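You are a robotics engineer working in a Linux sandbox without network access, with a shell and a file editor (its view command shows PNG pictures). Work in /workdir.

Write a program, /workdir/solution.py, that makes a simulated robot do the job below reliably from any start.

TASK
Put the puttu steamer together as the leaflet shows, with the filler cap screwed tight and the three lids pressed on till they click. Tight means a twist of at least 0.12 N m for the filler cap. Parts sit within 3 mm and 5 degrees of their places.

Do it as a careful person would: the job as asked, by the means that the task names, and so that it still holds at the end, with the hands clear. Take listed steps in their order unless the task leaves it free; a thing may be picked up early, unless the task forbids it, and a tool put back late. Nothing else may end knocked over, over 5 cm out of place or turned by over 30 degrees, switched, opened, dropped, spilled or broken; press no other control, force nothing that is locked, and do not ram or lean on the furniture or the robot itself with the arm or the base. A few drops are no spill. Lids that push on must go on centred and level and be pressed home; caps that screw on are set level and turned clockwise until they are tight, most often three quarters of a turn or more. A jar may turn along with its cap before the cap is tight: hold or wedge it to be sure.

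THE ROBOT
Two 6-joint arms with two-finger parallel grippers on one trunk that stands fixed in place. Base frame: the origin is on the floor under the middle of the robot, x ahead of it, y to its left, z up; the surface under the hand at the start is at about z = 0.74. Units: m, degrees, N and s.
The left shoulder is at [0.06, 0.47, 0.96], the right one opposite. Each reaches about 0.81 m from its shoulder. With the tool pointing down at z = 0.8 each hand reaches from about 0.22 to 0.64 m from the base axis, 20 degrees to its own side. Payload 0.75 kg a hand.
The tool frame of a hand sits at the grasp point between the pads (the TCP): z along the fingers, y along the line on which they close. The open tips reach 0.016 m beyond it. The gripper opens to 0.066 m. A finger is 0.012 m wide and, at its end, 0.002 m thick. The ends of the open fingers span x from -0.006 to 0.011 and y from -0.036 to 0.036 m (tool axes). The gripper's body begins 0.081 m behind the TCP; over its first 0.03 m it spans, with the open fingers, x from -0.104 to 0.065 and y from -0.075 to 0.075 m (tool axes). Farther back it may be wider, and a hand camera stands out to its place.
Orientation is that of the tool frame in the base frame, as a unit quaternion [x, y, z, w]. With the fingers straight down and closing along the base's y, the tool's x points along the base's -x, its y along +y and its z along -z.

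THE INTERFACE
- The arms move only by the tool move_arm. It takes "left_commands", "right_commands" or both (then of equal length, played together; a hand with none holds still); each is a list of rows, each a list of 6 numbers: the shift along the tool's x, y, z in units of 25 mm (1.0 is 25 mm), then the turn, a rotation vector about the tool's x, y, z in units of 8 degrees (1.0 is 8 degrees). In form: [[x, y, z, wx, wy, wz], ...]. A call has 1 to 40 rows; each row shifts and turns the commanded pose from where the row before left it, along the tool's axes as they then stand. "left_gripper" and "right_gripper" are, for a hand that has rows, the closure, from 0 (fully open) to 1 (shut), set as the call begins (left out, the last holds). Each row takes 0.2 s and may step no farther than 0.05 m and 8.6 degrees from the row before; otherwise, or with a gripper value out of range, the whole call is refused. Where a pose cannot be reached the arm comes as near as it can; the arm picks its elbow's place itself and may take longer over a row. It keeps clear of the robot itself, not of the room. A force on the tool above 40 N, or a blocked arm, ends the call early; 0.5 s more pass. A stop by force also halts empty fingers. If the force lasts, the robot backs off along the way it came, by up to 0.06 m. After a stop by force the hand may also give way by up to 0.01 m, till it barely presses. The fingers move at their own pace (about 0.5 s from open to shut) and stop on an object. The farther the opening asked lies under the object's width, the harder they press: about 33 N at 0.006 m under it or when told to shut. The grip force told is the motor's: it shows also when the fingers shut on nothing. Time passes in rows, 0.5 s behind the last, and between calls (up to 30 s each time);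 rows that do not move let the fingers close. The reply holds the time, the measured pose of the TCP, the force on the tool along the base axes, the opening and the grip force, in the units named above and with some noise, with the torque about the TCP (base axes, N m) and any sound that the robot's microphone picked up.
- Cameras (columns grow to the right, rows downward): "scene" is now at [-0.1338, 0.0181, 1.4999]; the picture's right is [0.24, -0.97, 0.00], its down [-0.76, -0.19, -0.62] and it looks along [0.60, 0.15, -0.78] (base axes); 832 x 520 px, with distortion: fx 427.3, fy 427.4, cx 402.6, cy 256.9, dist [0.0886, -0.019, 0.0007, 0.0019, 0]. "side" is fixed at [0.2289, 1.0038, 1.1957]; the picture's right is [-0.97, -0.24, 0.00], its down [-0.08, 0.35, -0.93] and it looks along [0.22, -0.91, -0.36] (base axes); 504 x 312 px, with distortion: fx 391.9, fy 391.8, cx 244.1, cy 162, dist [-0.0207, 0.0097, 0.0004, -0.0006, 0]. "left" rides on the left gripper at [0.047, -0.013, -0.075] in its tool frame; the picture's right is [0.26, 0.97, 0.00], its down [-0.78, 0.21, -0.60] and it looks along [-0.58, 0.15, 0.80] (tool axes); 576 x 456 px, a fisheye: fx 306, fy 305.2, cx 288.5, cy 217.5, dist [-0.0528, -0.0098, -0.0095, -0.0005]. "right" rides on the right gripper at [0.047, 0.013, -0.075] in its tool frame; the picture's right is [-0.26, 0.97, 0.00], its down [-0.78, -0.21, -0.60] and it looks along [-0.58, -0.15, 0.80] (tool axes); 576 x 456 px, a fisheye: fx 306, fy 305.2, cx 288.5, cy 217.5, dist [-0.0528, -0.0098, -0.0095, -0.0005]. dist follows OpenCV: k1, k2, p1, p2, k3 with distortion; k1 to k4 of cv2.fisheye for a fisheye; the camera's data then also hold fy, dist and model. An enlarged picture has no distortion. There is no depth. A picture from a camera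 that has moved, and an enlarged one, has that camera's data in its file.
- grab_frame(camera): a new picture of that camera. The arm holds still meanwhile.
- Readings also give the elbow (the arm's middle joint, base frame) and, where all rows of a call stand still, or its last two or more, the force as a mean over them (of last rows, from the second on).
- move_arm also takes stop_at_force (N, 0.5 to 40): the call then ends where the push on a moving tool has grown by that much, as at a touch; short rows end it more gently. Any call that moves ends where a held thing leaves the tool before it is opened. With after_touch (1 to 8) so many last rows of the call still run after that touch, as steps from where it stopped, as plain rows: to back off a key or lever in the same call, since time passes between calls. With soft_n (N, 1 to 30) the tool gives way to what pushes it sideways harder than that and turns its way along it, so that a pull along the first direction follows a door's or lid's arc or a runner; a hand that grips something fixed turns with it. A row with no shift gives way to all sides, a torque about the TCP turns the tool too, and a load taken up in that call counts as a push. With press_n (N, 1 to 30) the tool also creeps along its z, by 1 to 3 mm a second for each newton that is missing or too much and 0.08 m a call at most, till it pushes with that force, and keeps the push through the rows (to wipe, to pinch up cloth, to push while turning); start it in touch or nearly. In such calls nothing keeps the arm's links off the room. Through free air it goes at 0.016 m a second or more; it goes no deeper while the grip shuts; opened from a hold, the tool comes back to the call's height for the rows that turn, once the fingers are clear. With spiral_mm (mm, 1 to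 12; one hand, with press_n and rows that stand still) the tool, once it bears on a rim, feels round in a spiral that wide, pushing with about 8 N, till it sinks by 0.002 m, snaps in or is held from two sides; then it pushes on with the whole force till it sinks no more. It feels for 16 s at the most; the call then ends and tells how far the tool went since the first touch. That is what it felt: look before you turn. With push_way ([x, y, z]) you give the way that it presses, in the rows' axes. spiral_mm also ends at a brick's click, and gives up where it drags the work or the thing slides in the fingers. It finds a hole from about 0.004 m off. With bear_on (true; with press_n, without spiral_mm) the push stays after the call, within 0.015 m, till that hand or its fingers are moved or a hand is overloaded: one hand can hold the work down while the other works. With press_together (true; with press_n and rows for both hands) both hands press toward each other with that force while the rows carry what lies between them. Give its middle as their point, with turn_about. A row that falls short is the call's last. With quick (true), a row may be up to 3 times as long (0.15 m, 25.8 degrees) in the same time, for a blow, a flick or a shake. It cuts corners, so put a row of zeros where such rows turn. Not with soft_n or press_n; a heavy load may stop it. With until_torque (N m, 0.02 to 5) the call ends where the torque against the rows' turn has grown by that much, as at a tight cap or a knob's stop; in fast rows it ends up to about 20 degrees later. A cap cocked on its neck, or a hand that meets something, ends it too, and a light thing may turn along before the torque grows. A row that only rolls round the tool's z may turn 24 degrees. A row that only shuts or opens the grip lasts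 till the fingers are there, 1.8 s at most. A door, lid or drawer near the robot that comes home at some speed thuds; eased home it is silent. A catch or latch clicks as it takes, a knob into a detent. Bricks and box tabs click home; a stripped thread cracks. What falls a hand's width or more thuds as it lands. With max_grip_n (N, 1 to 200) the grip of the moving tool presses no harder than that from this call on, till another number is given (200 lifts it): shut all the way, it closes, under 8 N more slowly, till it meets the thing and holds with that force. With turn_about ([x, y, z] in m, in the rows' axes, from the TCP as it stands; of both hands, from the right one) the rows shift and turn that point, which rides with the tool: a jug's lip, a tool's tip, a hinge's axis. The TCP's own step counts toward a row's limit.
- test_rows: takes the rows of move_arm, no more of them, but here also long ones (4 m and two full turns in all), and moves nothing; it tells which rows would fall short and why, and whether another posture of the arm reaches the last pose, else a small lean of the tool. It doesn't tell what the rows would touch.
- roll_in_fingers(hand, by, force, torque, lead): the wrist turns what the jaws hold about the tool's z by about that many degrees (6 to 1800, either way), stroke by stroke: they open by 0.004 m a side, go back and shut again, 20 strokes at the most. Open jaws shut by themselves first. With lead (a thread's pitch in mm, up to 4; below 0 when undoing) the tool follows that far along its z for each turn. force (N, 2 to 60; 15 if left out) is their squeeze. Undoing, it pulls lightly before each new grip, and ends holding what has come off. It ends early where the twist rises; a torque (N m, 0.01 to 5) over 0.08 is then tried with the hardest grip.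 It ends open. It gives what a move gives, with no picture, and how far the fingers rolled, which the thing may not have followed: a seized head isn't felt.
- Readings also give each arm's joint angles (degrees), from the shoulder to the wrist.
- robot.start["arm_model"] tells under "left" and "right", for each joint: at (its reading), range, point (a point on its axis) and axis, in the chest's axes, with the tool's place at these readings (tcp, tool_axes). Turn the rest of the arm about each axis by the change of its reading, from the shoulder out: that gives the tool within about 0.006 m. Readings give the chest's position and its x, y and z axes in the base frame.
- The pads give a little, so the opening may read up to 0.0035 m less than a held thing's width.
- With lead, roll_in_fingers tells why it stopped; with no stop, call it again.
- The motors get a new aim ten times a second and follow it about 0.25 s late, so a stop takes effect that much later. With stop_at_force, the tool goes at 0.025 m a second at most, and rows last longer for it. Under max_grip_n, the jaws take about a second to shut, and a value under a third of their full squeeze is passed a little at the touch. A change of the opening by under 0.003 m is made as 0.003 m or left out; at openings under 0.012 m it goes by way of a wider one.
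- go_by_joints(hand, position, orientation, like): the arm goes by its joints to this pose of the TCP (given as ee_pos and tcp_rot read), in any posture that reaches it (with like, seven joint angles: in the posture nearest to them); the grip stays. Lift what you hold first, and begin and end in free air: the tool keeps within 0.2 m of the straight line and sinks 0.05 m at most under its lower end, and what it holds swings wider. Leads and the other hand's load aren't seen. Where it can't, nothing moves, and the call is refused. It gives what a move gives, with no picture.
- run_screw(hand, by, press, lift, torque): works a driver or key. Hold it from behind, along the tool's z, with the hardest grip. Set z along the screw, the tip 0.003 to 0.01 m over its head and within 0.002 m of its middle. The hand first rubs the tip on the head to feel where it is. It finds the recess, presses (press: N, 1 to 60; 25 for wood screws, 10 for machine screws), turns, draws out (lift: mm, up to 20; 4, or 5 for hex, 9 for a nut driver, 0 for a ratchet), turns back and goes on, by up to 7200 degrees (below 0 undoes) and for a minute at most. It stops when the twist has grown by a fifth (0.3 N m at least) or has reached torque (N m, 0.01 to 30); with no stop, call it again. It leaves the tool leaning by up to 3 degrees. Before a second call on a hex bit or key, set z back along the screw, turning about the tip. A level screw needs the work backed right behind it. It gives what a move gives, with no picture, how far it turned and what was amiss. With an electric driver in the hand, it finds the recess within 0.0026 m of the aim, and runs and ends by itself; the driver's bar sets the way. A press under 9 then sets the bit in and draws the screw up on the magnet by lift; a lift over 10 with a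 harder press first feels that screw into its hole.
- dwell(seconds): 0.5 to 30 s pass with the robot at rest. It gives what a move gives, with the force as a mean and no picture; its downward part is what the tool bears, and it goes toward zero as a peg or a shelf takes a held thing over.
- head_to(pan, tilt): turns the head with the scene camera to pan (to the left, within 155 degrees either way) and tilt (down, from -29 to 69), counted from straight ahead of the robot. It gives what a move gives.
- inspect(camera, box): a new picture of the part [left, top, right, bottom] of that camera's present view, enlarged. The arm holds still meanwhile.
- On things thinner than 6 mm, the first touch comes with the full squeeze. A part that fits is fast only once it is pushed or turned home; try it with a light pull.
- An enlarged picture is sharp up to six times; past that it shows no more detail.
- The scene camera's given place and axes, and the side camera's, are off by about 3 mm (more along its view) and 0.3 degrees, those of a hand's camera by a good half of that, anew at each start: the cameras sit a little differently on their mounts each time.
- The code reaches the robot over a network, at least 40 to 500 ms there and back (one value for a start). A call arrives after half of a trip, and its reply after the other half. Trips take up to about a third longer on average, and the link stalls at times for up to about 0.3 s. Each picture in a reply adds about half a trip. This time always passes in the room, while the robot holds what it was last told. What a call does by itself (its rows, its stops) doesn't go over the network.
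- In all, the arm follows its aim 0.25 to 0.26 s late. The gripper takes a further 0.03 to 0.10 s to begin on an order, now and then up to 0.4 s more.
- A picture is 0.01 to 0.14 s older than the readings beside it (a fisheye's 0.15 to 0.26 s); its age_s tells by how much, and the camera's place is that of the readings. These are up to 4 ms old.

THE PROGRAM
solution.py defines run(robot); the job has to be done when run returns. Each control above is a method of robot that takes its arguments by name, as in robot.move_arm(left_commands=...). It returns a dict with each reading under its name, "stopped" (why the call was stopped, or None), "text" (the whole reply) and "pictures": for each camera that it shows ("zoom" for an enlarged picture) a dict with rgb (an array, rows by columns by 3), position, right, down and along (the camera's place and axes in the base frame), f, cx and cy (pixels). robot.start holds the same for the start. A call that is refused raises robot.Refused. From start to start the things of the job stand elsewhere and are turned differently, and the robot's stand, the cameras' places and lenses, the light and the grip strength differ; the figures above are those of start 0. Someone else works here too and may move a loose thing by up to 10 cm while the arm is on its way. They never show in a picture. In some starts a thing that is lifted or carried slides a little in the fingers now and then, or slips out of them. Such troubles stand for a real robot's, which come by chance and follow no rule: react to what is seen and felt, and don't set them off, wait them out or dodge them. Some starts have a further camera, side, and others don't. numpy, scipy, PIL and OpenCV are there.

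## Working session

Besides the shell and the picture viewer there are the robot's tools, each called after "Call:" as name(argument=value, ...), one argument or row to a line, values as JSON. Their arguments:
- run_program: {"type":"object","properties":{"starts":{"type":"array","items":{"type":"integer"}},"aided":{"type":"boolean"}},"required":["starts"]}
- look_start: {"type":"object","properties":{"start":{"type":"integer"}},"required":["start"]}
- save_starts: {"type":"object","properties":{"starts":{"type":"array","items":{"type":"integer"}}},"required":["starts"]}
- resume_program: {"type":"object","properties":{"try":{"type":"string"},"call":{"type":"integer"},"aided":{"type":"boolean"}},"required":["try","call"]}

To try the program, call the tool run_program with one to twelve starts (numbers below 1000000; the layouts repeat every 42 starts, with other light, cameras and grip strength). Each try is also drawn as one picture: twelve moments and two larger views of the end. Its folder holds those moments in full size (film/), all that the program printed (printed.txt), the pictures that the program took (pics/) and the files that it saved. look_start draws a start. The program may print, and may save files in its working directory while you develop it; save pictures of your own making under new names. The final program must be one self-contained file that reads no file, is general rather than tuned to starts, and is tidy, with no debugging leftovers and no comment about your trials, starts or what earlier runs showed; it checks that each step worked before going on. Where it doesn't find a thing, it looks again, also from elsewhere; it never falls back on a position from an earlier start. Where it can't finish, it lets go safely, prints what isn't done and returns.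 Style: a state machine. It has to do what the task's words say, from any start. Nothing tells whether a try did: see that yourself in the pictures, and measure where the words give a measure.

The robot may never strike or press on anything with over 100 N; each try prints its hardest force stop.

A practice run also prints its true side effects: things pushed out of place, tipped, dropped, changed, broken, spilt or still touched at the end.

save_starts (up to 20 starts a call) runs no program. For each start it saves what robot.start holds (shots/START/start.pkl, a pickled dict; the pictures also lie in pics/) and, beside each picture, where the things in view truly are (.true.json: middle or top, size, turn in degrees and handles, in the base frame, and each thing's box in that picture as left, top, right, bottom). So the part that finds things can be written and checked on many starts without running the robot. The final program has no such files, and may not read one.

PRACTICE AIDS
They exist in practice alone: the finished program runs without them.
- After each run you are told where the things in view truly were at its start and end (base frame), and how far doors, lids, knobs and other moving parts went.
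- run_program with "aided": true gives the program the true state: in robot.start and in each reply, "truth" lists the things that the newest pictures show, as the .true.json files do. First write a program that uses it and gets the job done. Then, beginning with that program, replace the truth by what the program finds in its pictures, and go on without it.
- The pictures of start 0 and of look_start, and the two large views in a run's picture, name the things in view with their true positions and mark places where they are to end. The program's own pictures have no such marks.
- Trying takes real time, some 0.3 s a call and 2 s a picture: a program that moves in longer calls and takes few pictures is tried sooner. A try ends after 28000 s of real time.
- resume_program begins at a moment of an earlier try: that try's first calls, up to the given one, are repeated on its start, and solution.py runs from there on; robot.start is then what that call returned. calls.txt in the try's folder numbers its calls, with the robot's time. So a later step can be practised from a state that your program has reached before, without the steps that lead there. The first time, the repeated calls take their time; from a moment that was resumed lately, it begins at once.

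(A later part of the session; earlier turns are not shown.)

```bash
cd /workdir; cat dev/l.sh; dev/l.sh 041_start124 | tail -150 | cut -c1-260
```

```text
#!/bin/bash
# l.sh run [exclude-regex]
grep -v "confirm\|followed\|settle\|state .*\(carry\|align\|enter\|lower\|release\|check\|grasp\|approach\)${2:+\\|$2}" /workdir/runs/$1*/log.txt | cut -c1-${W:-170}
 738 1716.4 fallen 0.4871 [ 338.07 -253.15  746.33] [ 0.99 -0.02 -0.1 ] 0.3523 190
 738 1716.4 fallen 0.4858 [ 248.76 -347.53  749.89] [ 0.    0.87 -0.49] 0.4182 241
 738 1716.4 fallen 0.4825 [ 355.87 -425.38  733.45] [ 0.95 -0.06 -0.29] 0.2413 196
 738 1716.4 fallen 0.4734 [ 248.57 -360.23  727.35] [ 0.    0.87 -0.49] 0.3616 236
 738 1716.4 fallen 0.4665 [ 303.82 -423.08  736.2 ] [ 0.97 -0.04 -0.24] 0.277 205
 738 1716.4 fallen 0.4632 [ 344.76 -425.74  746.06] [ 0.9   0.02 -0.43] 0.1992 198
 738 1716.4 fallen 0.4624 [ 355.61 -425.04  734.04] [ 0.96 -0.06 -0.29] 0.2179 199
 738 1716.4 fallen 0.4563 [ 246.75 -293.9   727.43] [-0.09  0.96 -0.27] 0.2467 232
 738 1716.4 fallen 0.4533 [ 238.63 -306.65  756.15] [ 0.08  0.99 -0.09] 0.2397 245
 738 1716.4 fallen 0.4528 [ 238.45 -307.27  756.48] [ 0.08  0.99 -0.1 ] 0.2144 246
 738 1716.4 fallen! [ 248.46 -347.08  750.65] [ 0.    0.87 -0.49] 0.4217 241
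 738 1716.4 fallen! [ 308.01 -253.52  744.61] [ 1.   -0.01 -0.04] 0.4167 218
 738 1716.4 fallen! [ 339.14 -253.22  745.84] [ 1.   -0.02 -0.08] 0.3837 183
 738 1716.4 state resume [('tube', 1)] left cpu 488 wall 3199
 738 1716.4 state choose [('tube', 1)] left cpu 488 wall 3199
 738 1716.4 TROUBLE no way to bring a tube to its place
 738 1716.4 state make_room [('tube', 1)] left cpu 489 wall 3199
 741 1725.8 pose lid 0.9387 131
 741 1725.8 look True 0 0.91/254 lid 0.94/131 u 1.1 low:
 743 1730.7 grasp lid 0.0143 [-0.2   0.7   1.65  0.08 -0.09  0.19]
 744 1733.3 way 0.1826 [ 64.2   67.59  43.17 -15.59  78.53 -61.26] 0.0
 747 1736.1 look True 0 0.86/256 lid 0.96/118 | 0.58/70 lid 0.94/17 u 1.2 low:lid 0.50/53
 747 1736.1 look True 1 0.86/256 lid 0.96/118 | 0.58/70 lid 0.94/17 u 1.2 low:lid 0.50/53
 747 1736.1 look True 3 0.86/257 lid 0.95/119 | 0.58/70 lid 0.94/17 u 1.2 low:lid 0.50/53
 747 1736.1 seen [-0.53  1.43 31.6 ] 0.3165 [-0.33  0.17 -0.54 -0.31  0.06 -0.11]
 749 1743.3 lower -2.0 [-0.73  0.34  0.17] [-1.6 -2.9 -0.2]
 752 1747.8 state choose [('tube', 1)] right cpu 491 wall 3249
 752 1747.8 TROUBLE no way to bring a tube to its place
 752 1747.8 state make_room [('tube', 1)] right cpu 492 wall 3250
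 755 1753.3 pose lid 0.9422 139
 755 1753.3 look True 0 0.92/151 lid 0.94/139 u 0.7 low:
 757 1758.2 grasp lid 0.0143 [ 0.01  0.34  1.67  0.17 -0.    0.02]
 758 1760.6 way 0.1368 [  59.79   49.75   79.05   -9.9    32.86 -151.07] 0.0
 761 1762.6 look True 0 0.90/127 lid 0.92/119 | 0.65/78 lid 0.68/40 u 0.8 low:lid 0.53/28
 761 1762.6 look True 1 0.89/127 lid 0.92/119 | 0.78/78 lid 0.93/40 u 1.1 low:lid 0.53/28
 761 1762.6 seen [-1.35  0.04 29.5 ] 0.5558 [-0.14  0.04 -0.84 -0.55  0.03 -0.21]
 763 1768.7 lower -2.0 [0.14 0.12 0.64] [ 0.2 -1.2  1. ]
 766 1773.2 state choose [('tube', 1)] right cpu 494 wall 3298
 766 1773.2 TROUBLE no way to bring a tube to its place
 766 1773.2 state make_room [('tube', 1)] right cpu 494 wall 3298
 769 1780.9 pose lid 0.9198 143
 769 1780.9 look True 0 0.85/236 lid 0.92/143 u 1.7 low:tube 0.50/26
 776 1795.7 grasp lid 0.0143 [-0.06  1.21  1.73  0.81 -0.3  -1.26]
 777 1798.2 way 0.1633 [ 55.32  49.23  80.35  11.56  30.28 159.35] 0.0
 780 1800.2 look True 0 0.81/164 lid 0.87/118 | 0.84/182 lid 0.82/87 u 1.1 low:
 780 1800.2 look True 1 0.84/163 lid 0.90/117 | 0.85/182 lid 0.83/87 u 1.1 low:
 780 1800.2 look True 3 0.84/162 lid 0.90/116 | 0.85/183 lid 0.82/88 u 1.1 low:
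 780 1800.2 seen [ 1.14 -0.66 29.85] 0.8262 [-0.01 -0.19 -0.26  0.44  0.77  0.17]
 782 1806.6 lower -2.0 [1.67 0.98 0.32] [ 0.1  0.5 -0.4]
 785 1811.1 state choose [('tube', 1)] right cpu 496 wall 3381
 785 1811.1 TROUBLE no way to bring a tube to its place
 785 1811.1 state make_room [('tube', 1)] right cpu 497 wall 3381
 788 1818.8 pose lid 0.9529 136
 788 1818.8 look True 0 0.95/136 lid 0.95/136 u 1.0 low:
 791 1826.6 grasp lid 0.0143 [-0.03  1.17  2.02  0.24 -0.19  0.12]
 792 1829.1 way 0.2142 [  61.16   50.54   77.49  -15.29   35.88 -136.24] 0.0
 795 1831.2 look True 0 0.89/122 lid 0.89/122 | 0.83/118 lid 0.89/39 u 0.9 low:
 795 1831.2 seen [ 0.09  1.94 30.72] 0.3136 [ 0.33  0.18 -0.8  -0.26  0.2  -0.09]
 797 1837.1 lower -2.0 [1.55 1.39 0.48] [-0.1 -2.8  4. ]
 800 1841.4 state choose [('tube', 1)] right cpu 498 wall 3444
 800 1841.4 TROUBLE no way to bring a tube to its place
 800 1841.4 state make_room [('tube', 1)] right cpu 499 wall 3444
 803 1846.0 pose lid 0.9572 132
 803 1846.0 look True 0 0.92/284 lid 0.96/132 u 1.1 low:
 806 1853.0 grasp lid 0.0143 [ 0.03  0.67  2.06  0.05 -0.19  0.03]
 807 1855.5 way 0.2649 [ 64.89  61.97  54.5  -19.05  67.14 -76.42] 0.0
 810 1857.5 look True 0 0.94/252 lid 0.97/120 | 0.93/86 lid 0.96/34 u 1.2 low:
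 810 1857.5 seen [ 1.12  1.02 30.44] 0.4515 [ 0.03  0.23 -0.92 -0.64  0.03 -0.24]
 812 1863.3 lower -2.0 [1.06 1.01 0.56] [0.1 1.7 1.7]
 815 1867.8 state choose [('tube', 1)] right cpu 500 wall 3503
 815 1867.8 TROUBLE no way to bring a tube to its place
 815 1867.8 state make_room [('tube', 1)] right cpu 501 wall 3503
 818 1874.8 pose lid 0.925 143
 818 1874.8 look True 0 0.89/302 lid 0.93/143 u 1.2 low:
 822 1883.0 grasp lid 0.0146 [ 0.5   0.87  2.1   0.44  0.05 -0.11]
 823 1885.5 way 0.2845 [ 53.67  50.02  78.53  18.49  33.85 141.67] 0.0
 826 1887.5 look True 0 0.88/231 lid 0.92/118 | 0.88/215 lid 0.88/125 u 1.6 low:
 826 1887.5 seen [-0.15 -0.22 28.63] 1.2425 [ 0.13 -0.46 -0.5   0.7   0.91  0.25]
 828 1893.8 lower -2.0 [ 0.76  0.46 -0.05] [ 1.4  2.6 -1.1]
 831 1898.3 state choose [('tube', 1)] right cpu 502 wall 3576
 831 1898.3 TROUBLE no way to bring a tube to its place
 831 1898.3 state make_room [('tube', 1)] right cpu 503 wall 3576
 834 1905.5 pose lid 0.9586 136
 834 1905.5 look True 0 0.95/136 lid 0.95/136 u 0.5 low:
 836 1910.3 grasp lid 0.0146 [ 0.64  0.93  1.62  0.29 -0.31 -0.07]
 837 1912.8 way 0.3237 [  63.38   53.28   72.08  -20.7    44.75 -111.67] 0.0
 840 1914.7 look True 0 0.94/163 lid 0.95/121 | 0.85/72 lid 0.80/18 u 1.0 low:
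 840 1914.7 seen [-2.33 -0.48 28.08] 0.4772 [ 0.39  0.11 -0.03 -0.27  0.53 -0.1 ]
 842 1920.5 lower -2.0 [-0.21  2.61  0.19] [1.4 3.9 0.9]
 845 1925.0 state choose [('tube', 1)] right cpu 504 wall 3628
 845 1925.0 TROUBLE no way to bring a tube to its place
 845 1925.0 state recover [('tube', 1)] right cpu 504 wall 3628
 847 1929.2 state review [('tube', 1)] right cpu 504 wall 3632
 850 1934.5 look True 0 0.86/1741 plate 0.89/330 u 1.9 low:sleeve 0.16/104
 857 1934.5 look False 0 0.80/1322 sleeve 0.36/307 u 1.7 low:sleeve 0.36/307
 857 1934.5 look False 1 0.85/1324 sleeve 0.58/309 u 2.5 low:sleeve 0.58/309
 857 1934.5 look False 3 0.84/1322 sleeve 0.57/307 u 2.0 low:sleeve 0.57/307
 857 1934.5 lost sleeve [0.73 0.16 0.77] 0.5072 147
 858 1934.5 fallen 0.6025 [764.93 367.46 763.03] [ 0.92  0.27 -0.27] 0.6152 71
 858 1934.5 fallen 0.5573 [765.63 367.75 762.43] [ 0.93  0.27 -0.27] 0.6516 70
 858 1934.5 fallen 0.5554 [764.33 367.53 761.81] [ 0.92  0.27 -0.29] 0.6334 69
 858 1934.5 fallen 0.5451 [780.17 418.18 758.91] [ 0.3  -0.93 -0.22] 0.6486 113
 858 1934.5 fallen 0.5374 [746.25 350.34 756.57] [ 0.92  0.35 -0.19] 0.6689 63
 858 1934.5 fallen 0.5162 [ 268.31 -184.92  764.77] [ 0.11 -0.98 -0.18] 0.382 87
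 858 1934.5 fallen 0.5138 [754.07 343.   757.23] [ 0.81  0.53 -0.25] 0.5832 48
 858 1934.5 fallen 0.5114 [752.74 344.01 762.28] [ 0.91  0.4  -0.14] 0.6762 63
 858 1934.5 fallen 0.5081 [ 268.54 -183.64  764.29] [ 0.09 -0.99 -0.14] 0.342 88
 858 1934.5 fallen 0.4999 [ 219.48 -157.74  769.04] [-0.04 -1.   -0.09] 0.4153 93
 858 1934.5 fallen 0.4975 [660.9   95.67 762.39] [ 0.21  0.97 -0.12] 0.5574 99
 858 1934.5 fallen 0.4971 [ 219.79 -157.97  768.45] [-0.04 -1.   -0.09] 0.4231 93
 858 1934.5 fallen 0.4956 [ 212.9  -159.34  765.6 ] [ 0.11 -0.99 -0.13] 0.5246 93
 858 1934.5 fallen 0.4895 [780.44 418.26 758.75] [ 0.3  -0.93 -0.22] 0.6486 113
 859 1934.5 fallen! [779.88 417.95 758.07] [ 0.3  -0.93 -0.22] 0.7241 168
 860 1934.5 fallen! [780.55 418.17 758.05] [ 0.3  -0.93 -0.22] 0.7252 168
 861 1934.5 fallen! [763.4  367.35 761.83] [ 0.91  0.27 -0.31] 0.5779 118
 861 1934.5 fallen 0.6517 [708.87 151.18 779.39] [0.99 0.13 0.03] 0.707 93
 861 1934.5 fallen 0.6517 [712.96 150.91 784.3 ] [-0.99 -0.06 -0.08] 0.6282 147
 861 1934.5 fallen 0.6073 [750.73 331.34 785.23] [0.01 1.   0.02] 0.5598 69
 861 1934.5 fallen 0.6073 [758.65 315.91 781.9 ] [ 0.   -1.   -0.05] 0.3603 82
 861 1934.5 fallen 0.5941 [762.38 348.96 777.56] [ 0.15  0.99 -0.04] 0.5893 64
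 861 1934.5 fallen 0.5941 [752.35 376.45 783.94] [-0.14 -0.98 -0.11] 0.6489 121
 861 1934.5 fallen 0.5377 [474.44  48.92 778.92] [-0.05  1.    0.03] 0.5425 33
 861 1934.5 fallen 0.5377 [474.4   51.91 778.82] [ 0.05 -1.   -0.05] 0.4093 28
 861 1934.5 fallen 0.4707 [710.75 420.06 783.6 ] [-0.01  1.    0.08] 0.4761 89
 861 1934.5 fallen 0.4707 [725.58 402.92 776.72] [ 0.22 -0.95 -0.24] 0.4643 120
 861 1934.5 fallen 0.4676 [714.86 335.05 782.28] [ 0.48  0.87 -0.07] 0.5046 75
 861 1934.5 fallen 0.4676 [715.28 335.92 781.9 ] [-0.43 -0.9  -0.05] 0.3443 87
 861 1934.5 fallen 0.462 [236.96 533.92 777.43] [ 0.04  1.   -0.07] 0.6847 74
 861 1934.5 fallen 0.462 [238.7  539.05 773.45] [ 0.01 -0.99 -0.11] 0.4424 123
 861 1934.5 fallen 0.4548 [ 339.43 -434.36  777.64] [1. 0. 0.] 0.5331 64
 861 1934.5 fallen 0.4548 [ 339.3  -433.42  779.33] [-1.    0.01  0.02] 0.2449 108
 861 1934.5 fallen 0.4216 [634.63 397.89 780.94] [ 0.04  1.   -0.02] 0.5187 87
 861 1934.5 fallen 0.4216 [632.78 393.86 781.45] [-0.17 -0.99 -0.  ] 0.2592 137
 861 1934.5 fallen 0.4149 [766.45 376.65 778.25] [0.2  0.98 0.01] 0.4455 75
 861 1934.5 fallen 0.4149 [767.54 381.76 774.66] [-0.12 -0.99 -0.05] 0.5625 124
 861 1934.5 fallen 0.4137 [683.81 149.05 799.05] [ 0.98 -0.15  0.1 ] 0.7009 83
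 861 1934.5 fallen 0.4137 [686.12 146.99 804.47] [-0.85 -0.12  0.51] 0.6524 150
 861 1934.5 fallen 0.4105 [ 528.67 -435.96  784.85] [ 1.   -0.01 -0.05] 0.429 80
 861 1934.5 fallen 0.4105 [ 528.56 -464.79  796.66] [-0.98 -0.06  0.19] 0.3353 143
 861 1934.5 fallen 0.4056 [241.36 370.94 765.9 ] [ 0.03  1.   -0.04] 0.4971 80
 861 1934.5 fallen 0.4056 [239.7  375.47 769.09] [-0.04 -1.    0.02] 0.3803 132
 861 1934.5 fallen 0.4015 [240.52 481.97 767.9 ] [ 0.04  1.   -0.06] 0.5321 77
 861 1934.5 fallen 0.4015 [244.41 468.52 760.36] [ 0.09 -0.98 -0.18] 0.4254 121
 862 1934.5 fallen! [682.43 145.82 804.78] [-0.81 -0.16  0.57] 0.6102 310
 863 1934.5 fallen! [710.03 149.07 789.05] [-1.   -0.07 -0.01] 0.5886 309
 864 1934.5 fallen! [750.17 376.21 782.14] [-0.1  -0.99 -0.04] 0.49 253
 864 1934.5 state resume [('tube', 1)] right cpu 544 wall 3720
 864 1934.5 state choose [('tube', 1)] right cpu 544 wall 3720
 864 1934.5 state finish [('tube', 1)] right cpu 544 wall 3720
 864 1934.5 state review [('tube', 1)] right cpu 544 wall 3720
```

```bash
cd /workdir; n=$(grep -n "TROUBLE" runs/041_start124/log.txt | head -8); echo "$n" | cut -c1-200; echo; grep -n "state choose\|state .*sieve" runs/041_start124/log.txt | head -80 | cut -c1-160
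```

```text
412: 296  607.3 TROUBLE the left arm doesn't reach there
725: 441  954.6 TROUBLE the sieve is not seen in its place
1458: 589 1348.6 TROUBLE no way to bring a tube to its place
1475: 600 1384.9 TROUBLE the left arm was stopped: stopped in row 11 (left hand): the held thing left the tool; the commanded pose is now the measured one
1986: 738 1716.4 TROUBLE no way to bring a tube to its place
2011: 752 1747.8 TROUBLE no way to bring a tube to its place
2035: 766 1773.2 TROUBLE no way to bring a tube to its place
2065: 785 1811.1 TROUBLE no way to bring a tube to its place

35:  38   54.8 state choose [('plate', 0)] None cpu 10 wall 99
66:  56   86.5 state choose [('cap', 0)] left cpu 13 wall 157
125: 111  201.4 state choose [('ring', 0)] left cpu 18 wall 430
159: 133  252.1 state choose [('ring', 1)] left cpu 25 wall 521
194: 156  299.1 state choose [('ring', 2)] left cpu 30 wall 593
226: 176  339.6 state choose [('tube', 0)] left cpu 34 wall 673
256: 195  377.8 state choose [('tube', 1)] left cpu 38 wall 754
280: 212  417.5 state choose [('tube', 1)] right cpu 40 wall 823
310: 232  457.0 state choose [('tube', 2)] left cpu 44 wall 905
334: 249  496.6 state choose [('tube', 2)] right cpu 46 wall 970
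365: 270  540.2 state choose [('sleeve', 0)] left cpu 51 wall 1038
404: 293  598.6 state choose [('sleeve', 1)] left cpu 60 wall 1151
419: 307  619.3 state choose [('sleeve', 1)] left cpu 64 wall 1199
442: 321  657.0 state choose [('sleeve', 1)] right cpu 72 wall 1280
486: 348  720.3 state choose [('sleeve', 2)] left cpu 81 wall 1440
509: 364  758.5 state choose [('sleeve', 2)] right cpu 84 wall 1529
551: 390  820.5 state choose [('sieve', 0)] left cpu 92 wall 1656
553: 390  820.5 state approach [('sieve', 0)] left cpu 93 wall 1657
556: 393  828.8 state grasp [('sieve', 0)] left cpu 93 wall 1666
560: 396  836.7 state carry [('sieve', 0)] left cpu 93 wall 1674
564: 398  844.0 state align [('sieve', 0)] left cpu 94 wall 1683
568: 401  847.8 state enter [('sieve', 0)] left cpu 94 wall 1691
570: 402  850.1 state lower [('sieve', 0)] left cpu 94 wall 1694
577: 405  859.1 state release [('sieve', 0)] left cpu 94 wall 1705
579: 408  866.0 state check [('sieve', 0)] left cpu 94 wall 1711
584: 410  866.0 state choose [('sieve', 1)] left cpu 96 wall 1716
586: 410  866.0 state approach [('sieve', 1)] left cpu 97 wall 1717
589: 413  874.1 state grasp [('sieve', 1)] left cpu 98 wall 1726
594: 417  884.1 state carry [('sieve', 1)] left cpu 98 wall 1738
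598: 419  893.3 state align [('sieve', 1)] left cpu 98 wall 1752
604: 424  900.7 state enter [('sieve', 1)] left cpu 99 wall 1766
606: 425  903.0 state lower [('sieve', 1)] left cpu 99 wall 1770
613: 428  912.2 state release [('sieve', 1)] left cpu 99 wall 1789
615: 431  923.1 state check [('sieve', 1)] left cpu 99 wall 1817
650: 433  923.1 state look_again [('sieve', 1)] left cpu 110 wall 1833
653: 435  938.8 state check [('sieve', 1)] left cpu 110 wall 1858
688: 437  938.8 state look_again [('sieve', 1)] left cpu 121 wall 1876
690: 439  954.6 state check [('sieve', 1)] left cpu 121 wall 1890
726: 441  954.6 state recover [('sieve', 1)] left cpu 133 wall 1906
728: 443  971.1 state review [('sieve', 1)] left cpu 133 wall 1925
816: 463  975.7 state search [('sieve', 1)] left cpu 190 wall 2076
1456: 589 1348.6 state resume [('sieve', 1)] left cpu 323 wall 2627
1457: 589 1348.6 state choose [('tube', 1)] left cpu 323 wall 2627
1985: 738 1716.4 state choose [('tube', 1)] left cpu 488 wall 3199
2010: 752 1747.8 state choose [('tube', 1)] right cpu 491 wall 3249
2034: 766 1773.2 state choose [('tube', 1)] right cpu 494 wall 3298
2064: 785 1811.1 state choose [('tube', 1)] right cpu 496 wall 3381
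2088: 800 1841.4 state choose [('tube', 1)] right cpu 498 wall 3444
2112: 815 1867.8 state choose [('tube', 1)] right cpu 500 wall 3503
2137: 831 1898.3 state choose [('tube', 1)] right cpu 502 wall 3576
2160: 845 1925.0 state choose [('tube', 1)] right cpu 504 wall 3628
2220: 864 1934.5 state choose [('tube', 1)] right cpu 544 wall 3720
```

```bash
cd /workdir; cat src/70_job.py
```

```text
# ---------------------------------------------------------------- the job

LEAFLET = [("plate", 0), ("cap", 0)] + [(kind, n) for kind in ("ring", "tube", "sleeve", "sieve", "lid") for n in range(3)]

# Where each kind sits: on what, how high on it, how high above that it first meets something, from how high above
# it the hand may let it slide the rest of the way, and how closely it has to be aimed (mm).
SEATS = {
    "plate": ("pot", 78, 7, 0, 1.1),
    "cap": ("plate", 36.5, 8, 0, 0.7),
    "ring": ("plate", 10, 20.4, 21, 1.5),
    "tube": ("plate", 17, 13.4, 0, 1.5),
    "sleeve": ("tube", 45, 105, 66, 1.5),
    "sieve": ("tube", 13.4, 136.6, 45, 1.0),
    "lid": ("tube", 143, 7, 0, 1.2),
}
SNUG = spread((0.8, 0.8, 1.5), (1.2, 1.2, 3))
PLAY = {"plate": spread(1.5, (1.2, 1.2, 3)), "ring": spread(1.0, 2.0), "sieve": spread(1.3, 1.2)}  # of a part on its seat
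FASTENED = "cap", "lid"
EASY_REACH = 0.565  # from the shoulder to the pot, for the cap to be turned with the fingers straight down
TIGHT = 0.22  # N m as read: 0.12, the wrist's friction and a margin
PATIENCE = 9  # troubles with one step


def tool_pose(arm, way, reach, height, lean=0.0, roll=0.0):
    """A tool pose by direction, distance from the shoulder, height, lean and roll, as for the left arm (degrees)."""
    way, lean, roll = np.radians([way * arm.side, lean, roll * arm.side])
    return pose(np.r_[arm.shoulder[:2], height] + reach * heading(way), spin(2, way) @ spin(1, np.pi - lean) @ spin(2, roll))


def sits(part, seat):
    return norm(part.pos - seat_pose(seat)[:3, 3]) < 0.003 and angle_between(part.axis, seat.holder.axis) < 4


class Job:
    """A state machine: each state does one thing, checks it and returns the next state."""

    def __init__(self, robot):
        self.robot, self.scene = robot, Scene(robot)
        self.planner = Planner(self.scene)
        self.fitted, self.troubles, self.searches, self.missed = {}, Counter(), Counter(), Counter()
        self.arm = self.step = self.part = self.seat = self.way = self.planned_hold = None
        self.board_area = self.nozzles = None
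        self.strokes, self.resists, self.looks = 0, False, 0

    def run(self, state=None):
        state = state or self.survey
        while state:
            note("state", self, state)
            try:
                state = state()
            except (Trouble, self.robot.Refused) as trouble:
                print(f"{state.__name__}: {trouble}")
                note("TROUBLE", trouble)
                self.troubles[self.step] += 1
                self.planner.failed += [self.way.q[-1]] if self.way else []
                state = getattr(trouble, "remedy", None) or self.recover
                if self.giving_up:
                    state = self.recover if self.troubles[self.step] <= PATIENCE + 3 else None
        print("Not done: " + ", ".join(f"{kind} {n + 1}" for kind, n in self.todo) if self.todo else "The steamer is put together.")

    @property
    def giving_up(self):
        return self.troubles[self.step] > PATIENCE

    @property
    def todo(self):
        return [step for step in LEAFLET if step not in self.fitted]

    # -- moves

    def fly(self, arm, goal):
        if not (arm.sure and arm.load):
            arm.take_over()
        way, room = self.planner.route(arm, goal)
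        arm.parked = False
        if not arm.load:
            return arm.follow(way, 0.28, room=room)
        for leg in way:
            arm.follow([leg], 0.18, room=room)
            self.mind_load()

    def park(self, *arms):
        for arm in arms:
            if not arm.parked:
                self.fly(arm, arm.solve(tool_pose(arm, 25, 0.27, 1.07, 0, 60)))
                arm.parked = True

    def travel(self, arm, goal):
        """Move an arm through free air, with the other one put aside."""
        self.park(*(other for other in self.scene.arms if other is not arm))
        self.fly(arm, goal)

    def rise(self, height, speed=0.07):
        """Go straight up; where the arm is too short for that, back along the fingers or less far."""
        arm, back = self.arm, -self.arm.T[:3, 2]
        for share, way in itertools.product((1, 0.6, 0.3), (UP, 0.6 * (UP + back), back)):
            legs = arm.legs(shifted(arm.T, share * height * way))
            if legs:
                return arm.follow(legs, speed)

    def lower_to(self, height, speed):
        """Lower the held part along the axis of its seat; tells by how much it fell short."""
        self.arm.go_straight([self.tool_over_seat(height)], speed, free=False)
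        note("lower", height / MM, self.offset / MM, self.arm.force)
        return self.offset[2] - height

    def clear_view(self):
        """Open the fingers wide, out of the camera's way."""
        self.arm.set_opening(OPEN)
        self.arm.pause(2)
        self.looks = 0

    def close_on(self, tool):
        """Shut the fingers on the part with the tool at that pose."""
        arm, part, grip = self.arm, self.part, GRIPS[self.part.kind]
        across, along = {"ring": (2.2, 0.8), "cap": (1.1, 3), "lid": (1.2, 3)}.get(part.kind, (1.6, 1.2 if fallen(part) else 5))
        arm.settle(np.zeros(3), tool[:3, 3], across * MM, along * MM)
        arm.shut(grip.force)
        note("grasp", part.kind, arm.gap, twist_between(tool, arm.T))
        if not self.gripping():
            self.missed[arm, part.kind] += 1
            raise Trouble(f"the fingers closed to {arm.gap / MM:.0f} mm on the {part.kind}")
        T = presented(part)[0]
        astray = apply(inverse(arm.T) @ T, grip.height * MM * UP)[1] - hold_for(part.kind, 0)[1, 3]
        part.put(arm, shifted(T, -astray * arm.T[:3, 1]), 0)
        part.put(arm, part.T, self.slippage(1.5))
        arm.load, part.snagged = part, False

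    def mind_load(self):
        """Notice if the part has gone, or if the fingers have slid from the plate's neck to its thread."""
        arm, part = self.arm, self.part
        if not self.gripping():
            raise Trouble(f"the {part.kind} has left the fingers")
        if part.kind == "plate" and arm.gap < 0.0135 and bare(self.hold) < 28:
            part.put(arm, shifted(part.T, (bare(self.hold) - 38) * MM * part.axis), self.slippage(3))
            raise Trouble("the plate has slid down in the fingers")

    def let_go(self, T):
        """Open the fingers; the part then lies at about T."""
        arm, part, holder = self.arm, self.part, self.seat.holder
        if part.kind in FASTENED:
            arm.relax()
        arm.open_to(parted(part.kind))
        arm.load = None
        part.put(holder, T, PLAY.get(part.kind, SNUG) if self.mounting else STANDING)
        self.jostle()

    def jostle(self):
        """What bears the part may have been pushed a little."""
        for bearer in self.seat.holder.stack if self.mounting else ():
            bearer.loosen(spread((0.7, 0.7, 0.05), (0.1, 0.1, 0.7)))

    # -- measures

    @property
    def mounting(self):
        return self.seat.holder is not self.scene.board

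    @property
    def hold(self):
        return inverse(self.arm.T) @ self.part.T

    @property
    def offset(self):
        return apply(inverse(seat_pose(self.seat)), self.part.pos)

    @property
    def seated(self):
        """The part's pose if it sits in its place."""
        target = seat_pose(self.seat)
        return pose(target[:3, 3], swing(self.part.axis, target[:3, 2]) @ self.part.T[:3, :3])

    @property
    def caught(self):
        """Whether the part has been let go on its seat or on the way down to it."""
        return self.mounting and self.part.parent is self.seat.holder and norm(self.offset[:2]) < 0.012

    @property
    def threaded(self):
        """Whether the part is the cap and has come down on its thread, so that it must not be lifted."""
        return self.part.kind == "cap" and self.mounting and norm(self.offset[:2]) < 0.01 and self.offset[2] < 0.0068

    def sighted(self, higher):
        """The part's pose if it is that much higher than thought, on the same line of sight from the head."""
        sight = self.part.pos - self.scene.head.pos
        return shifted(self.part.T, higher * sight / sight[2])

    def slippage(self, size):
        """How unsure the held part's place is if it has slid and turned between the pads by about that many mm and degrees."""
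        pads = inverse(self.hold) @ pose(UP * GRIPS[self.part.kind].pad * MM)
        lever = carried(np.kron(np.eye(2), pads[:3, :3]), -pads[:3, 3])
        return lever @ spread(size * np.array([1, 0.4, 1]), size * np.array([0.6, 1, 0.6])) @ lever.T

    def gripping(self):
        width = GRIPS[self.part.kind].width
        least = 9 if self.part.kind == "plate" else max(width - 5, 0.4 * width)
        return least < self.arm.gap / MM < width + 2.5

    def clicked(self):
        return self.part.kind == "lid" and self.mounting and ("snap" in self.arm.heard or "click" in self.arm.heard)

    def look(self, **options):
        return self.scene.look([self.part] + [self.seat.holder] * self.mounting, self.arm, **options)

    def tool_over_seat(self, height):
        """The tool's pose with the held part that high above its seat."""
        return shifted(seat_pose(self.seat) @ pose(rot=spin(2, self.way.yaw)), height * UP) @ inverse(self.hold)

    def hook_poses(self):
        tools = self.planner.hooking(self.arm, self.part, self.hold, self.seat, self.tool_over_seat(self.seat.stroke), 0)[1]
        if tools is None:
            raise Trouble(f"no room to hook the {self.part.kind} on")
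        return tools

    def caught_poses(self):
        """How the part may lie if it was caught on its way down to the seat."""
        seat, kind = seat_pose(self.seat), self.part.kind
        flat = [shifted(seat, height * UP) for height in np.arange(0.006, self.seat.stroke + 0.003, 0.005)]
        if kind == "ring":
            return flat + [seat @ pose((RADIUS[kind] * np.sin(tilt) * UP - 9 * tilt ** 2 * high) * MM, turn(tilt * np.cross(high, UP)))
                           for tilt in np.radians([21, 13, 26]) for high in heading(np.radians(np.arange(0, 360, 20)))]
        return flat

    def slid_poses(self):
        """How the held part may lie if it has turned between the pads or sunk."""
        pads = self.arm.T @ pose(UP * GRIPS[self.part.kind].pad * MM)
        return [shifted(pads @ pose(rot=spin(1, np.radians(turned))) @ inverse(pads) @ self.part.T, -sunk * MM * UP)
                for sunk in (0, 7, 14) for turned in (0, 7, -7, 14, -14, 22, -22, 31, -31)][1:]

    def seat_for(self, kind, n):
        holder, height, *lengths = SEATS[kind]
        holder = self.scene.all("pot")[0] if holder == "pot" else self.fitted[holder, n * (holder == "tube")]
        offset, yaws = height * UP, ANY_YAW
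        inward = inverse(holder.T)[:3] @ np.r_[self.scene.left.shoulder, 1]
        if kind == "plate":
            yaws = np.arctan2(inward[1], inward[0]) + np.radians(np.add.outer([0, 120, 240], [-8, 0, 8]).ravel())
        elif kind in ("ring", "tube"):
            self.nozzles = self.nozzles or sorted(NOZZLES, key=lambda nozzle: nozzle @ inward)
            offset = offset + self.nozzles[n]
        return Seat(holder, offset, *np.multiply(lengths, MM), yaws)

    def pot_too_far(self):
        return norm((self.scene.all("pot")[0].pos - self.scene.left.shoulder)[:2]) - EASY_REACH

    # -- states

    def survey(self):
        """Put the arms aside, find the parts, and learn from them where the hands truly are."""
        scene = self.scene
        self.park(*scene.arms)
        scene.aim_head()
        scene.find(scene.tiles())
        if not scene.all("pot"):
            raise Trouble("the pot is not to be seen")
        for arm, way in ((scene.right, -42), (scene.left, -25)):
            for turned, reach, height, lean, roll in ((0, 0.42, 1.02, 0, 0), (-12, 0.52, 1.0, 28, 150), (8, 0.4, 0.98, 0, 80)):
                self.travel(arm, arm.solve(tool_pose(arm, way + turned, reach, height, lean, roll)))
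                scene.look([], arm)
        standing = np.array([part.pos[:2] for part in scene.parts if scene.on_board(part)])
        self.board_area = cv2.convexHull(standing.astype(np.float32))
        return self.search if scene.missing else self.choose

    def review(self):
        """Put the arms aside and take stock."""
        self.park(*self.scene.arms)
        self.scene.review()
        return self.search if self.scene.missing and self.searches[self.step] < 3 and not self.giving_up else self.resume

    def search(self):
        """Look for the missing parts with the hands' cameras, first around where one was last seen."""
        scene = self.scene
        self.searches[self.step] += 1
        targets = [(np.array([x, y, scene.board.pos[2]]), scene.board) for x, y in
                   itertools.product(*(np.linspace(low + 0.09, high - 0.09, int((high - low) / 0.16)) for low, high in WORK_AREA))]
        targets += [(plate.at(PLATE_TOP), plate) for plate in scene.all("plate")] * 2
        for target, bearer in sorted(targets, key=lambda target: norm(target[0] - scene.last_seen)):
            for arm in sorted(scene.arms, key=lambda arm: norm(target - arm.shoulder)):
                postures = scene.missing and not arm.load and self.planner.viewpoints(arm, target, (0.2, 0.29))
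                if postures:
                    arm.set_opening(OPEN)
                    self.travel(arm, (min if bearer is scene.board else max)(postures, key=lambda q: abs(wrapped(q[5] - arm.q[5]))))
                    scene.search_from(arm, target, bearer)
                    break
        return self.resume

    def resume(self):
        """Go on from where things are now."""
        self.fitted = {step: part for step, part in self.fitted.items() if part in self.scene.parts and part.stack[1:]}
        if not (self.arm and self.arm.load):
            unchecked = self.part in self.scene.parts and self.part not in self.fitted.values() and self.part.kind not in FASTENED
            return self.check if unchecked and self.caught else self.choose
        return self.carry if self.todo[0] == self.step and self.seat.holder in self.scene.parts else self.set_down

    def choose(self):
        """Take up the leaflet's next step: pick a part for it, and have it handed on if it is out of reach."""
        scene = self.scene
        if self.giving_up or not self.todo:
            return self.finish
        if self.board_area is None:
            return self.survey
        if scene.doubted:
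            return self.review
        kind, n = self.step = self.todo[0]
        if not scene.all("pot"):
            raise Trouble("the pot is not to be seen")
        seat = self.seat_for(kind, n)
        loose = sorted((part for part in scene.all(kind) if part not in self.fitted.values()),
                       key=lambda part: norm(part.pos - scene.left.shoulder))
        loose = [part for part in loose if part.parent is not scene.board] or loose
        if not loose:
            raise Trouble(f"no {kind} is to be seen")
< truncated lines 312-420 >
... the {part.kind}")
        caught = self.caught
        self.close_on(tool)
        self.rise(HOVER + caught * max(self.seat.stroke - self.offset[2] - 0.012, 0), 0.05)
        self.mind_load()
        return self.carry

    def carry(self):
        arm = self.arm
        ways = self.planner.ways_to_seat(arm, self.part, self.hold, self.seat)
        if not ways:
            raise Trouble(f"no way to seat the {self.part.kind}", self.set_down)
        self.planned_hold = self.hold
        roll = -2.4 if self.part.kind == "cap" else arm.q[5]
        self.way = min(ways, key=lambda way: way.cost + ((way.q[0, 5] - roll) / 2) ** 2)
        note("way", self.way.cost, np.degrees(self.way.q[0]), self.way.short)
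        self.travel(arm, self.way.q[-1])
        return self.align

    def align(self):
        """See how the part lies in the hand and against its seat, and bring it just over that."""
        arm, part, seat = self.arm, self.part, self.seat
        part.loosen(self.slippage(1.5))
        hooked = self.mounting and part.kind in HOOKS
        for _ in range(1 + (seat.within < 0.8 * MM)):
            self.mind_load()
            if not self.look() and not self.look(else_at=self.slid_poses()):
                self.scene.doubted |= set(getattr(seat.holder, "stack", ()))
                raise Trouble(f"the {part.kind} is not seen in the hand over its place")
            note("seen", self.offset / MM, angle_between(part.axis, UP), twist_between(self.planned_hold, self.hold) * np.repeat([1000, 57.3], 3))
            if norm(apply(self.hold, SKIN[part.kind]) - apply(self.planned_hold, SKIN[part.kind])).max() > 0.012 \
                    or norm(self.offset[:2]) > 0.025:
                return self.carry
            if hooked and bare(self.hold) < 1.8 and self.troubles[self.step] < PATIENCE - 1:
                raise Trouble(f"the {part.kind} lies too deep in the fingers", self.set_down)
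            poised = self.hook_poses()[0] if hooked else \
                arm.tool(arm.solve(self.tool_over_seat(seat.stroke)) - np.eye(6)[1] * 0.005 / self.reach)
            if norm(poised[:3, 3] - arm.pos) > 0.003:
                arm.go_straight([poised], 0.03)
            part.loosen(self.slippage(0.3))
        foot = self.hold[:3, 3]
        arm.settle(foot, apply(poised, foot), seat.within, 3.3 * seat.within)
        return self.hook if hooked else self.enter if self.mounting else self.lower

    def hook(self):
        arm, part = self.arm, self.part
        for tool in self.hook_poses()[1:]:
            arm.go_straight([tool], 0.02, free=False)
            note("hook", self.offset / MM - self.seat.stroke / MM * UP, twist_between(tool, arm.T) * np.repeat([1000, 57.3], 3), arm.force)
        self.jostle()
        if part.kind == "ring":  # the finger inside it can't pass the nozzle, so it is let go just below the top
            for beyond in (0.0007, 0.0015, 0.0025):
                short = self.offset[2] - self.seat.stroke + min(bare(self.hold) - 0.1, 3.7) * MM
                if short > 0:
                    arm.dip((short + beyond) / self.reach)
                    note("dip", self.offset / MM - self.seat.stroke / MM * UP, arm.force)
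            return self.release
        if self.offset[2] > self.seat.stroke - 0.002:
            raise Trouble(f"the {part.kind} doesn't go on")
        return self.press if part.kind == "lid" else self.lower

    @property
    def reach(self):
        return norm((self.part.pos - self.arm.shoulder)[:2])

    def enter(self):
        """Let the part down past the first rim that it has to clear."""
        arm, part, seat = self.arm, self.part, self.seat
        for depth in (self.offset[2] - seat.stroke + 0.005, 0.003):
            if self.offset[2] > seat.stroke - 0.0022:
                arm.dip(depth / self.reach)
                note("enter", seat.stroke / MM, self.offset / MM, arm.force)
        self.jostle()
        if part.kind == "cap":
            return self.start_thread
        if self.offset[2] > seat.stroke - 0.002:
            part.put(arm, self.sighted(np.clip(seat.stroke - self.offset[2], -0.005, 0)), part.slack)  # it stands on the rim
            raise Trouble(f"the {part.kind} doesn't go in")
        return self.lower

    def lower(self):
        end = self.way.short or (0.0015 if self.part.kind == "ring" else -0.002)
        for length in (0.02, 0.04):
            if self.offset[2] > end + length + 0.012 and self.lower_to(self.offset[2] - length, 0.035) > 0.008:
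                raise Trouble(f"the {self.part.kind} sticks")
        if self.lower_to(end, 0.03) > 0.008:
            raise Trouble(f"the {self.part.kind} doesn't go down")
        return self.draw_near if self.part.kind == "plate" and self.mounting and self.pot_too_far() > 0.006 else self.release

    def draw_near(self):
        """Pull the pot closer, by the plate that now sits in it."""
        arm, pot, far = self.arm, self.seat.holder, self.pot_too_far()
        others = [part for part in self.scene.parts if part not in (pot, self.part)]
        ways = spin(2, np.radians([0, 15, -15, 30, -30, 45, -45])) @ unit((arm.shoulder - pot.pos) * (1, 1, 0))
        ways *= max(min(far, 0.04), far - 0.012)
        room = np.minimum(self.planner.distance(pot.skin + ways[:, None], others), 0.012)
        before = self.part.pos
        arm.go_straight([shifted(self.tool_over_seat(-0.002), ways[room.argmax()])], 0.02, free=False)
        pot.put(pot.parent, shifted(pot.T, (self.part.pos - before) * (1, 1, 0)), STANDING)
        return self.release

    def start_thread(self):
        """Give the cap a first small turn and see that it has come down on the thread."""
        arm = self.arm
        self.strokes, self.resists, upright = 0, False, angle_between(arm.T[:3, 2], -UP) < 4
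        arm.send([arm.pressing(arm.q, 3)] * 3)
        if upright and self.offset[2] > 0.006:
            arm.roll_to(min(np.degrees(arm.aim[5]) + 60, 165), 10)
        if self.offset[2] > 0.006:
            arm.pause(2)
            self.part.loosen(spread(1, 1))
            if not (self.look() and self.threaded):
                raise Trouble("the cap doesn't take the thread")
        return self.screw if upright else self.regrip

    def screw(self):
        """Turn the cap as far as the wrist goes, or till it resists."""
        arm = self.arm
        self.strokes += 1
        if self.strokes > 9:
            raise Trouble("the cap doesn't get tight")
        arm.send([arm.pressing(arm.q, 3)] * 3)
        self.resists = self.resists or bool(arm.roll_to(140, 10, until_torque=0.08)["stopped"]) or arm.torque[2] > 0.12
        note("stroke", self.resists, np.degrees(arm.q[5]), self.offset / MM, arm.torque, arm.force)
        if not self.gripping():
            raise Trouble("the cap has left the fingers")
        return self.tighten if self.resists else self.regrip

    def tighten(self):
        """Bear down on the cap, which keeps the plate from turning along, and twist it till it is tight."""
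        arm, plate, felt = self.arm, self.seat.holder, [0.0]
        arm.send([arm.aim + arm.pressing(arm.q, 19) - arm.pressing(arm.q, 3)] * 4)
        plate.loosen(spread((1, 1, 0), (0, 0, 6)))
        plate.parent.loosen(spread((2, 2, 0), 0))
        while np.degrees(arm.aim[5]) < 168 and len(felt) <= 14:
            arm.roll_to(np.degrees(arm.aim[5]) + 4, 4)
            felt.append(arm.torque[2])
            note("tighten", np.degrees(arm.q[5]), self.offset / MM, arm.torque, arm.force)
            if np.mean(sorted(felt)[-2:]) > TIGHT:
                return self.fastened
        self.resists = len(felt) <= 14 or np.mean(felt) > 0.1
        return self.regrip

    def regrip(self):
        """Let go of the cap, turn the wrist back and take it again."""
        arm, part, target = self.arm, self.part, seat_pose(self.seat)
        self.let_go(shifted(target, UP * np.clip(self.offset[2], 0, 0.005)))

        def upright(roll):
            return np.r_[arm.solve(pose(part.pos, target[:3, :3]) @ inverse(hold_for("cap", 0)))[:5], roll]

        if angle_between(arm.T[:3, 2], -UP) > 4:
            arm.go_straight([arm.tool(upright(arm.q[5]))], 0.05)
        arm.roll_to(-165, 22)
        arm.pause(1)
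        if not self.look(head=False):
            self.scene.doubted.add(part)
            raise Trouble("the cap is not seen on the neck")
        note("regrip", self.offset / MM)
        goal = upright(arm.q[5])
        arm.follow([goal[None]], 0.02)
        self.close_on(arm.tool(goal))
        return self.screw

    def press(self):
        """Push the lid straight down, harder and harder, till it clicks."""
        arm = self.arm
        for force in (6, 12, 17, 21, 25, 29, 33):
            arm.send([arm.pressing(arm.solve(self.tool_over_seat(self.offset[2])), force)] * 4)
            note("press", force, self.offset / MM, arm.force, arm.heard)
            if self.clicked():
                return self.fastened
        raise Trouble("the lid doesn't click")

    def fastened(self):
        """The part was felt tight or heard to click, so it is not to be taken again."""
        self.fitted[self.step] = self.part
        return self.release

    def release(self):
        back, held = self.seat.stroke + 0.6 * HOVER - self.offset[2], self.arm.T
        self.let_go(self.seated)
        if self.part.kind == "ring" and self.mounting:  # the inner finger must not drag it up again
            self.arm.go_straight([shifted(held, 0.005 * (UP - held[:3, 1]))], 0.03, free=False)
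        self.rise(max(back, hover(self.arm.T, self.part.top)))
        if not self.mounting:
            return self.choose
        self.clear_view()
        return self.check

    def check(self):
        """See that the part sits in its place."""
        part, seat = self.part, self.seat
        part.put(seat.holder, self.seated, part.slack)
        self.looks += 1
        if not self.look(least=0.55 if part.kind == "sieve" else 0.72, else_at=self.caught_poses()):
            part.put(seat.holder, self.seated, part.slack)
            if self.looks < 3:
                return self.look_again
            self.scene.doubted.add(part)
            raise Trouble(f"the {part.kind} is not seen in its place")
        tilt = angle_between(part.axis, seat.holder.axis)
        note("CHECK", part.kind, self.offset / MM, tilt)
        if sits(part, seat):
            if part.kind not in FASTENED:
                self.fitted[self.step] = part
            return self.choose
        if part.kind != "ring" and self.looks < 2:
            return self.look_again
        wedged = part.kind == "ring" and norm(self.offset[:2]) < 0.004 and tilt < 19 + 4 * (self.troubles[self.step] % 2)
        raise Trouble(f"the {part.kind} doesn't sit in its place", self.tamp if wedged else self.choose)

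    def look_again(self):
        """Bring the hand's camera over the seat from another side."""
        arm = self.arm
        postures = self.planner.viewpoints(arm, seat_pose(self.seat)[:3, 3] + self.seat.stroke * UP, (0.08, 0.12, 0.18))
        if postures:
            self.travel(arm, max(postures, key=lambda q: abs(wrapped(q[5] - arm.q[5]))))
        return self.check

    def tamp(self):
        """Free a ring that hangs askew on its nozzle: with the fingers shut, wipe its high side down and outward."""
        arm, part, target = self.scene.left, self.part, seat_pose(self.seat)
        self.arm, high = arm, unit(-part.axis * (1, 1, 0))
        edge = (part.at(HEIGHT["ring"]) + RADIUS["ring"] * MM * swing(UP, part.axis) @ high - target[:3, 3]) @ high
        start = max(edge + (-0.0004 if self.troubles[self.step] % 2 else 0.0006), 0.0233)
        path = target[:3, 3] + np.array([(start, 0.016), (start, 0.006), (0.0262, -0.003), (0.0262, -0.007)]) @ (high, UP) + self.seat.stroke * UP
        over = pose(path[0], np.column_stack([np.cross(high, UP), high, UP]))

        def check(q):
            wide = self.planner.clearance(arm, q, 0, met=part.stack + self.scene.all("cap"))[0].min()
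            return (crowding(wide) + abs(q[0, 5] - arm.q[5]) / 2 if wide > 0.003 else np.inf), 0.0

        for lean in (0, 15, -15, 30, -30):
            ways = self.planner.ways(arm, over, pose(FINGERTIPS, spin(1, np.radians(lean) - np.pi)), np.array([0, np.pi]), np.array([-0.023, 0, 0.025]), check)
            if ways:
                break
        else:
            raise Trouble("no way to push the ring down")
        arm.set_opening(0)
        self.travel(arm, ways[0].q[-1])
        self.look(head=False)
        tools = shifted(arm.tool(ways[0].q[1]), path - path[0] + seat_pose(self.seat)[:3, 3] - target[:3, 3])
        arm.go_straight([tools[0]], 0.03)
        arm.settle(FINGERTIPS, apply(tools[0], FINGERTIPS), 0.001, 0.005)
        arm.go_straight(tools[1:], 0.02, free=False)
        note("tamp", start / MM, twist_between(tools[-1], arm.T)[:3] / MM, arm.force)
        part.put(self.seat.holder, seat_pose(self.seat), part.slack)
        self.jostle()
        arm.go_straight([shifted(arm.T, 0.004 * high + 0.01 * UP), shifted(arm.T, 0.004 * high + 0.045 * UP)], 0.05)
        self.clear_view()
        return self.check

    def recover(self):
        """After any trouble: back off, and go on with what is still in the hand or else take stock."""
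        arm, part = self.arm, self.part
        if arm and arm.load:
            arm.pause(3)
            near = norm(self.offset[:2]) < 0.02
            if self.clicked():
                return self.fastened
            if near and self.mounting and not self.gripping():  # it may have dropped into its place
                return self.release
            if self.gripping() and self.threaded:
                return self.release if self.giving_up else self.regrip
            if self.gripping():
                self.rise(max(0.01, near * (self.seat.stroke + 0.6 * HOVER - self.offset[2])))
                if self.giving_up or self.troubles[self.step] % 3 == 0:
                    return self.set_down
                return self.review if self.scene.doubted else self.carry
            self.scene.lose(part)
            arm.load = None
        if arm and not arm.parked:
            arm.open_to(GRIPS[part.kind].opening * MM)
            self.rise(0.055)
        return self.review

    def set_down(self):
        """Stand the held part on the board, to take it afresh."""
        for spot in self.free_spots(self.arm, self.part):
            if self.planner.ways_to_seat(self.arm, self.part, self.hold, spot):
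                self.seat = spot
                return self.carry
        raise Trouble(f"no place to stand the {self.part.kind}")

    def finish(self):
        """Take the hands away and see that everything still is in its place."""
        self.park(*self.scene.arms)
        if not self.todo and not self.scene.look([self.fitted["tube", n] for n in range(3)]):
            raise Trouble("the steamer doesn't look right", self.review)


def run(robot):
    Job(robot).run()
```

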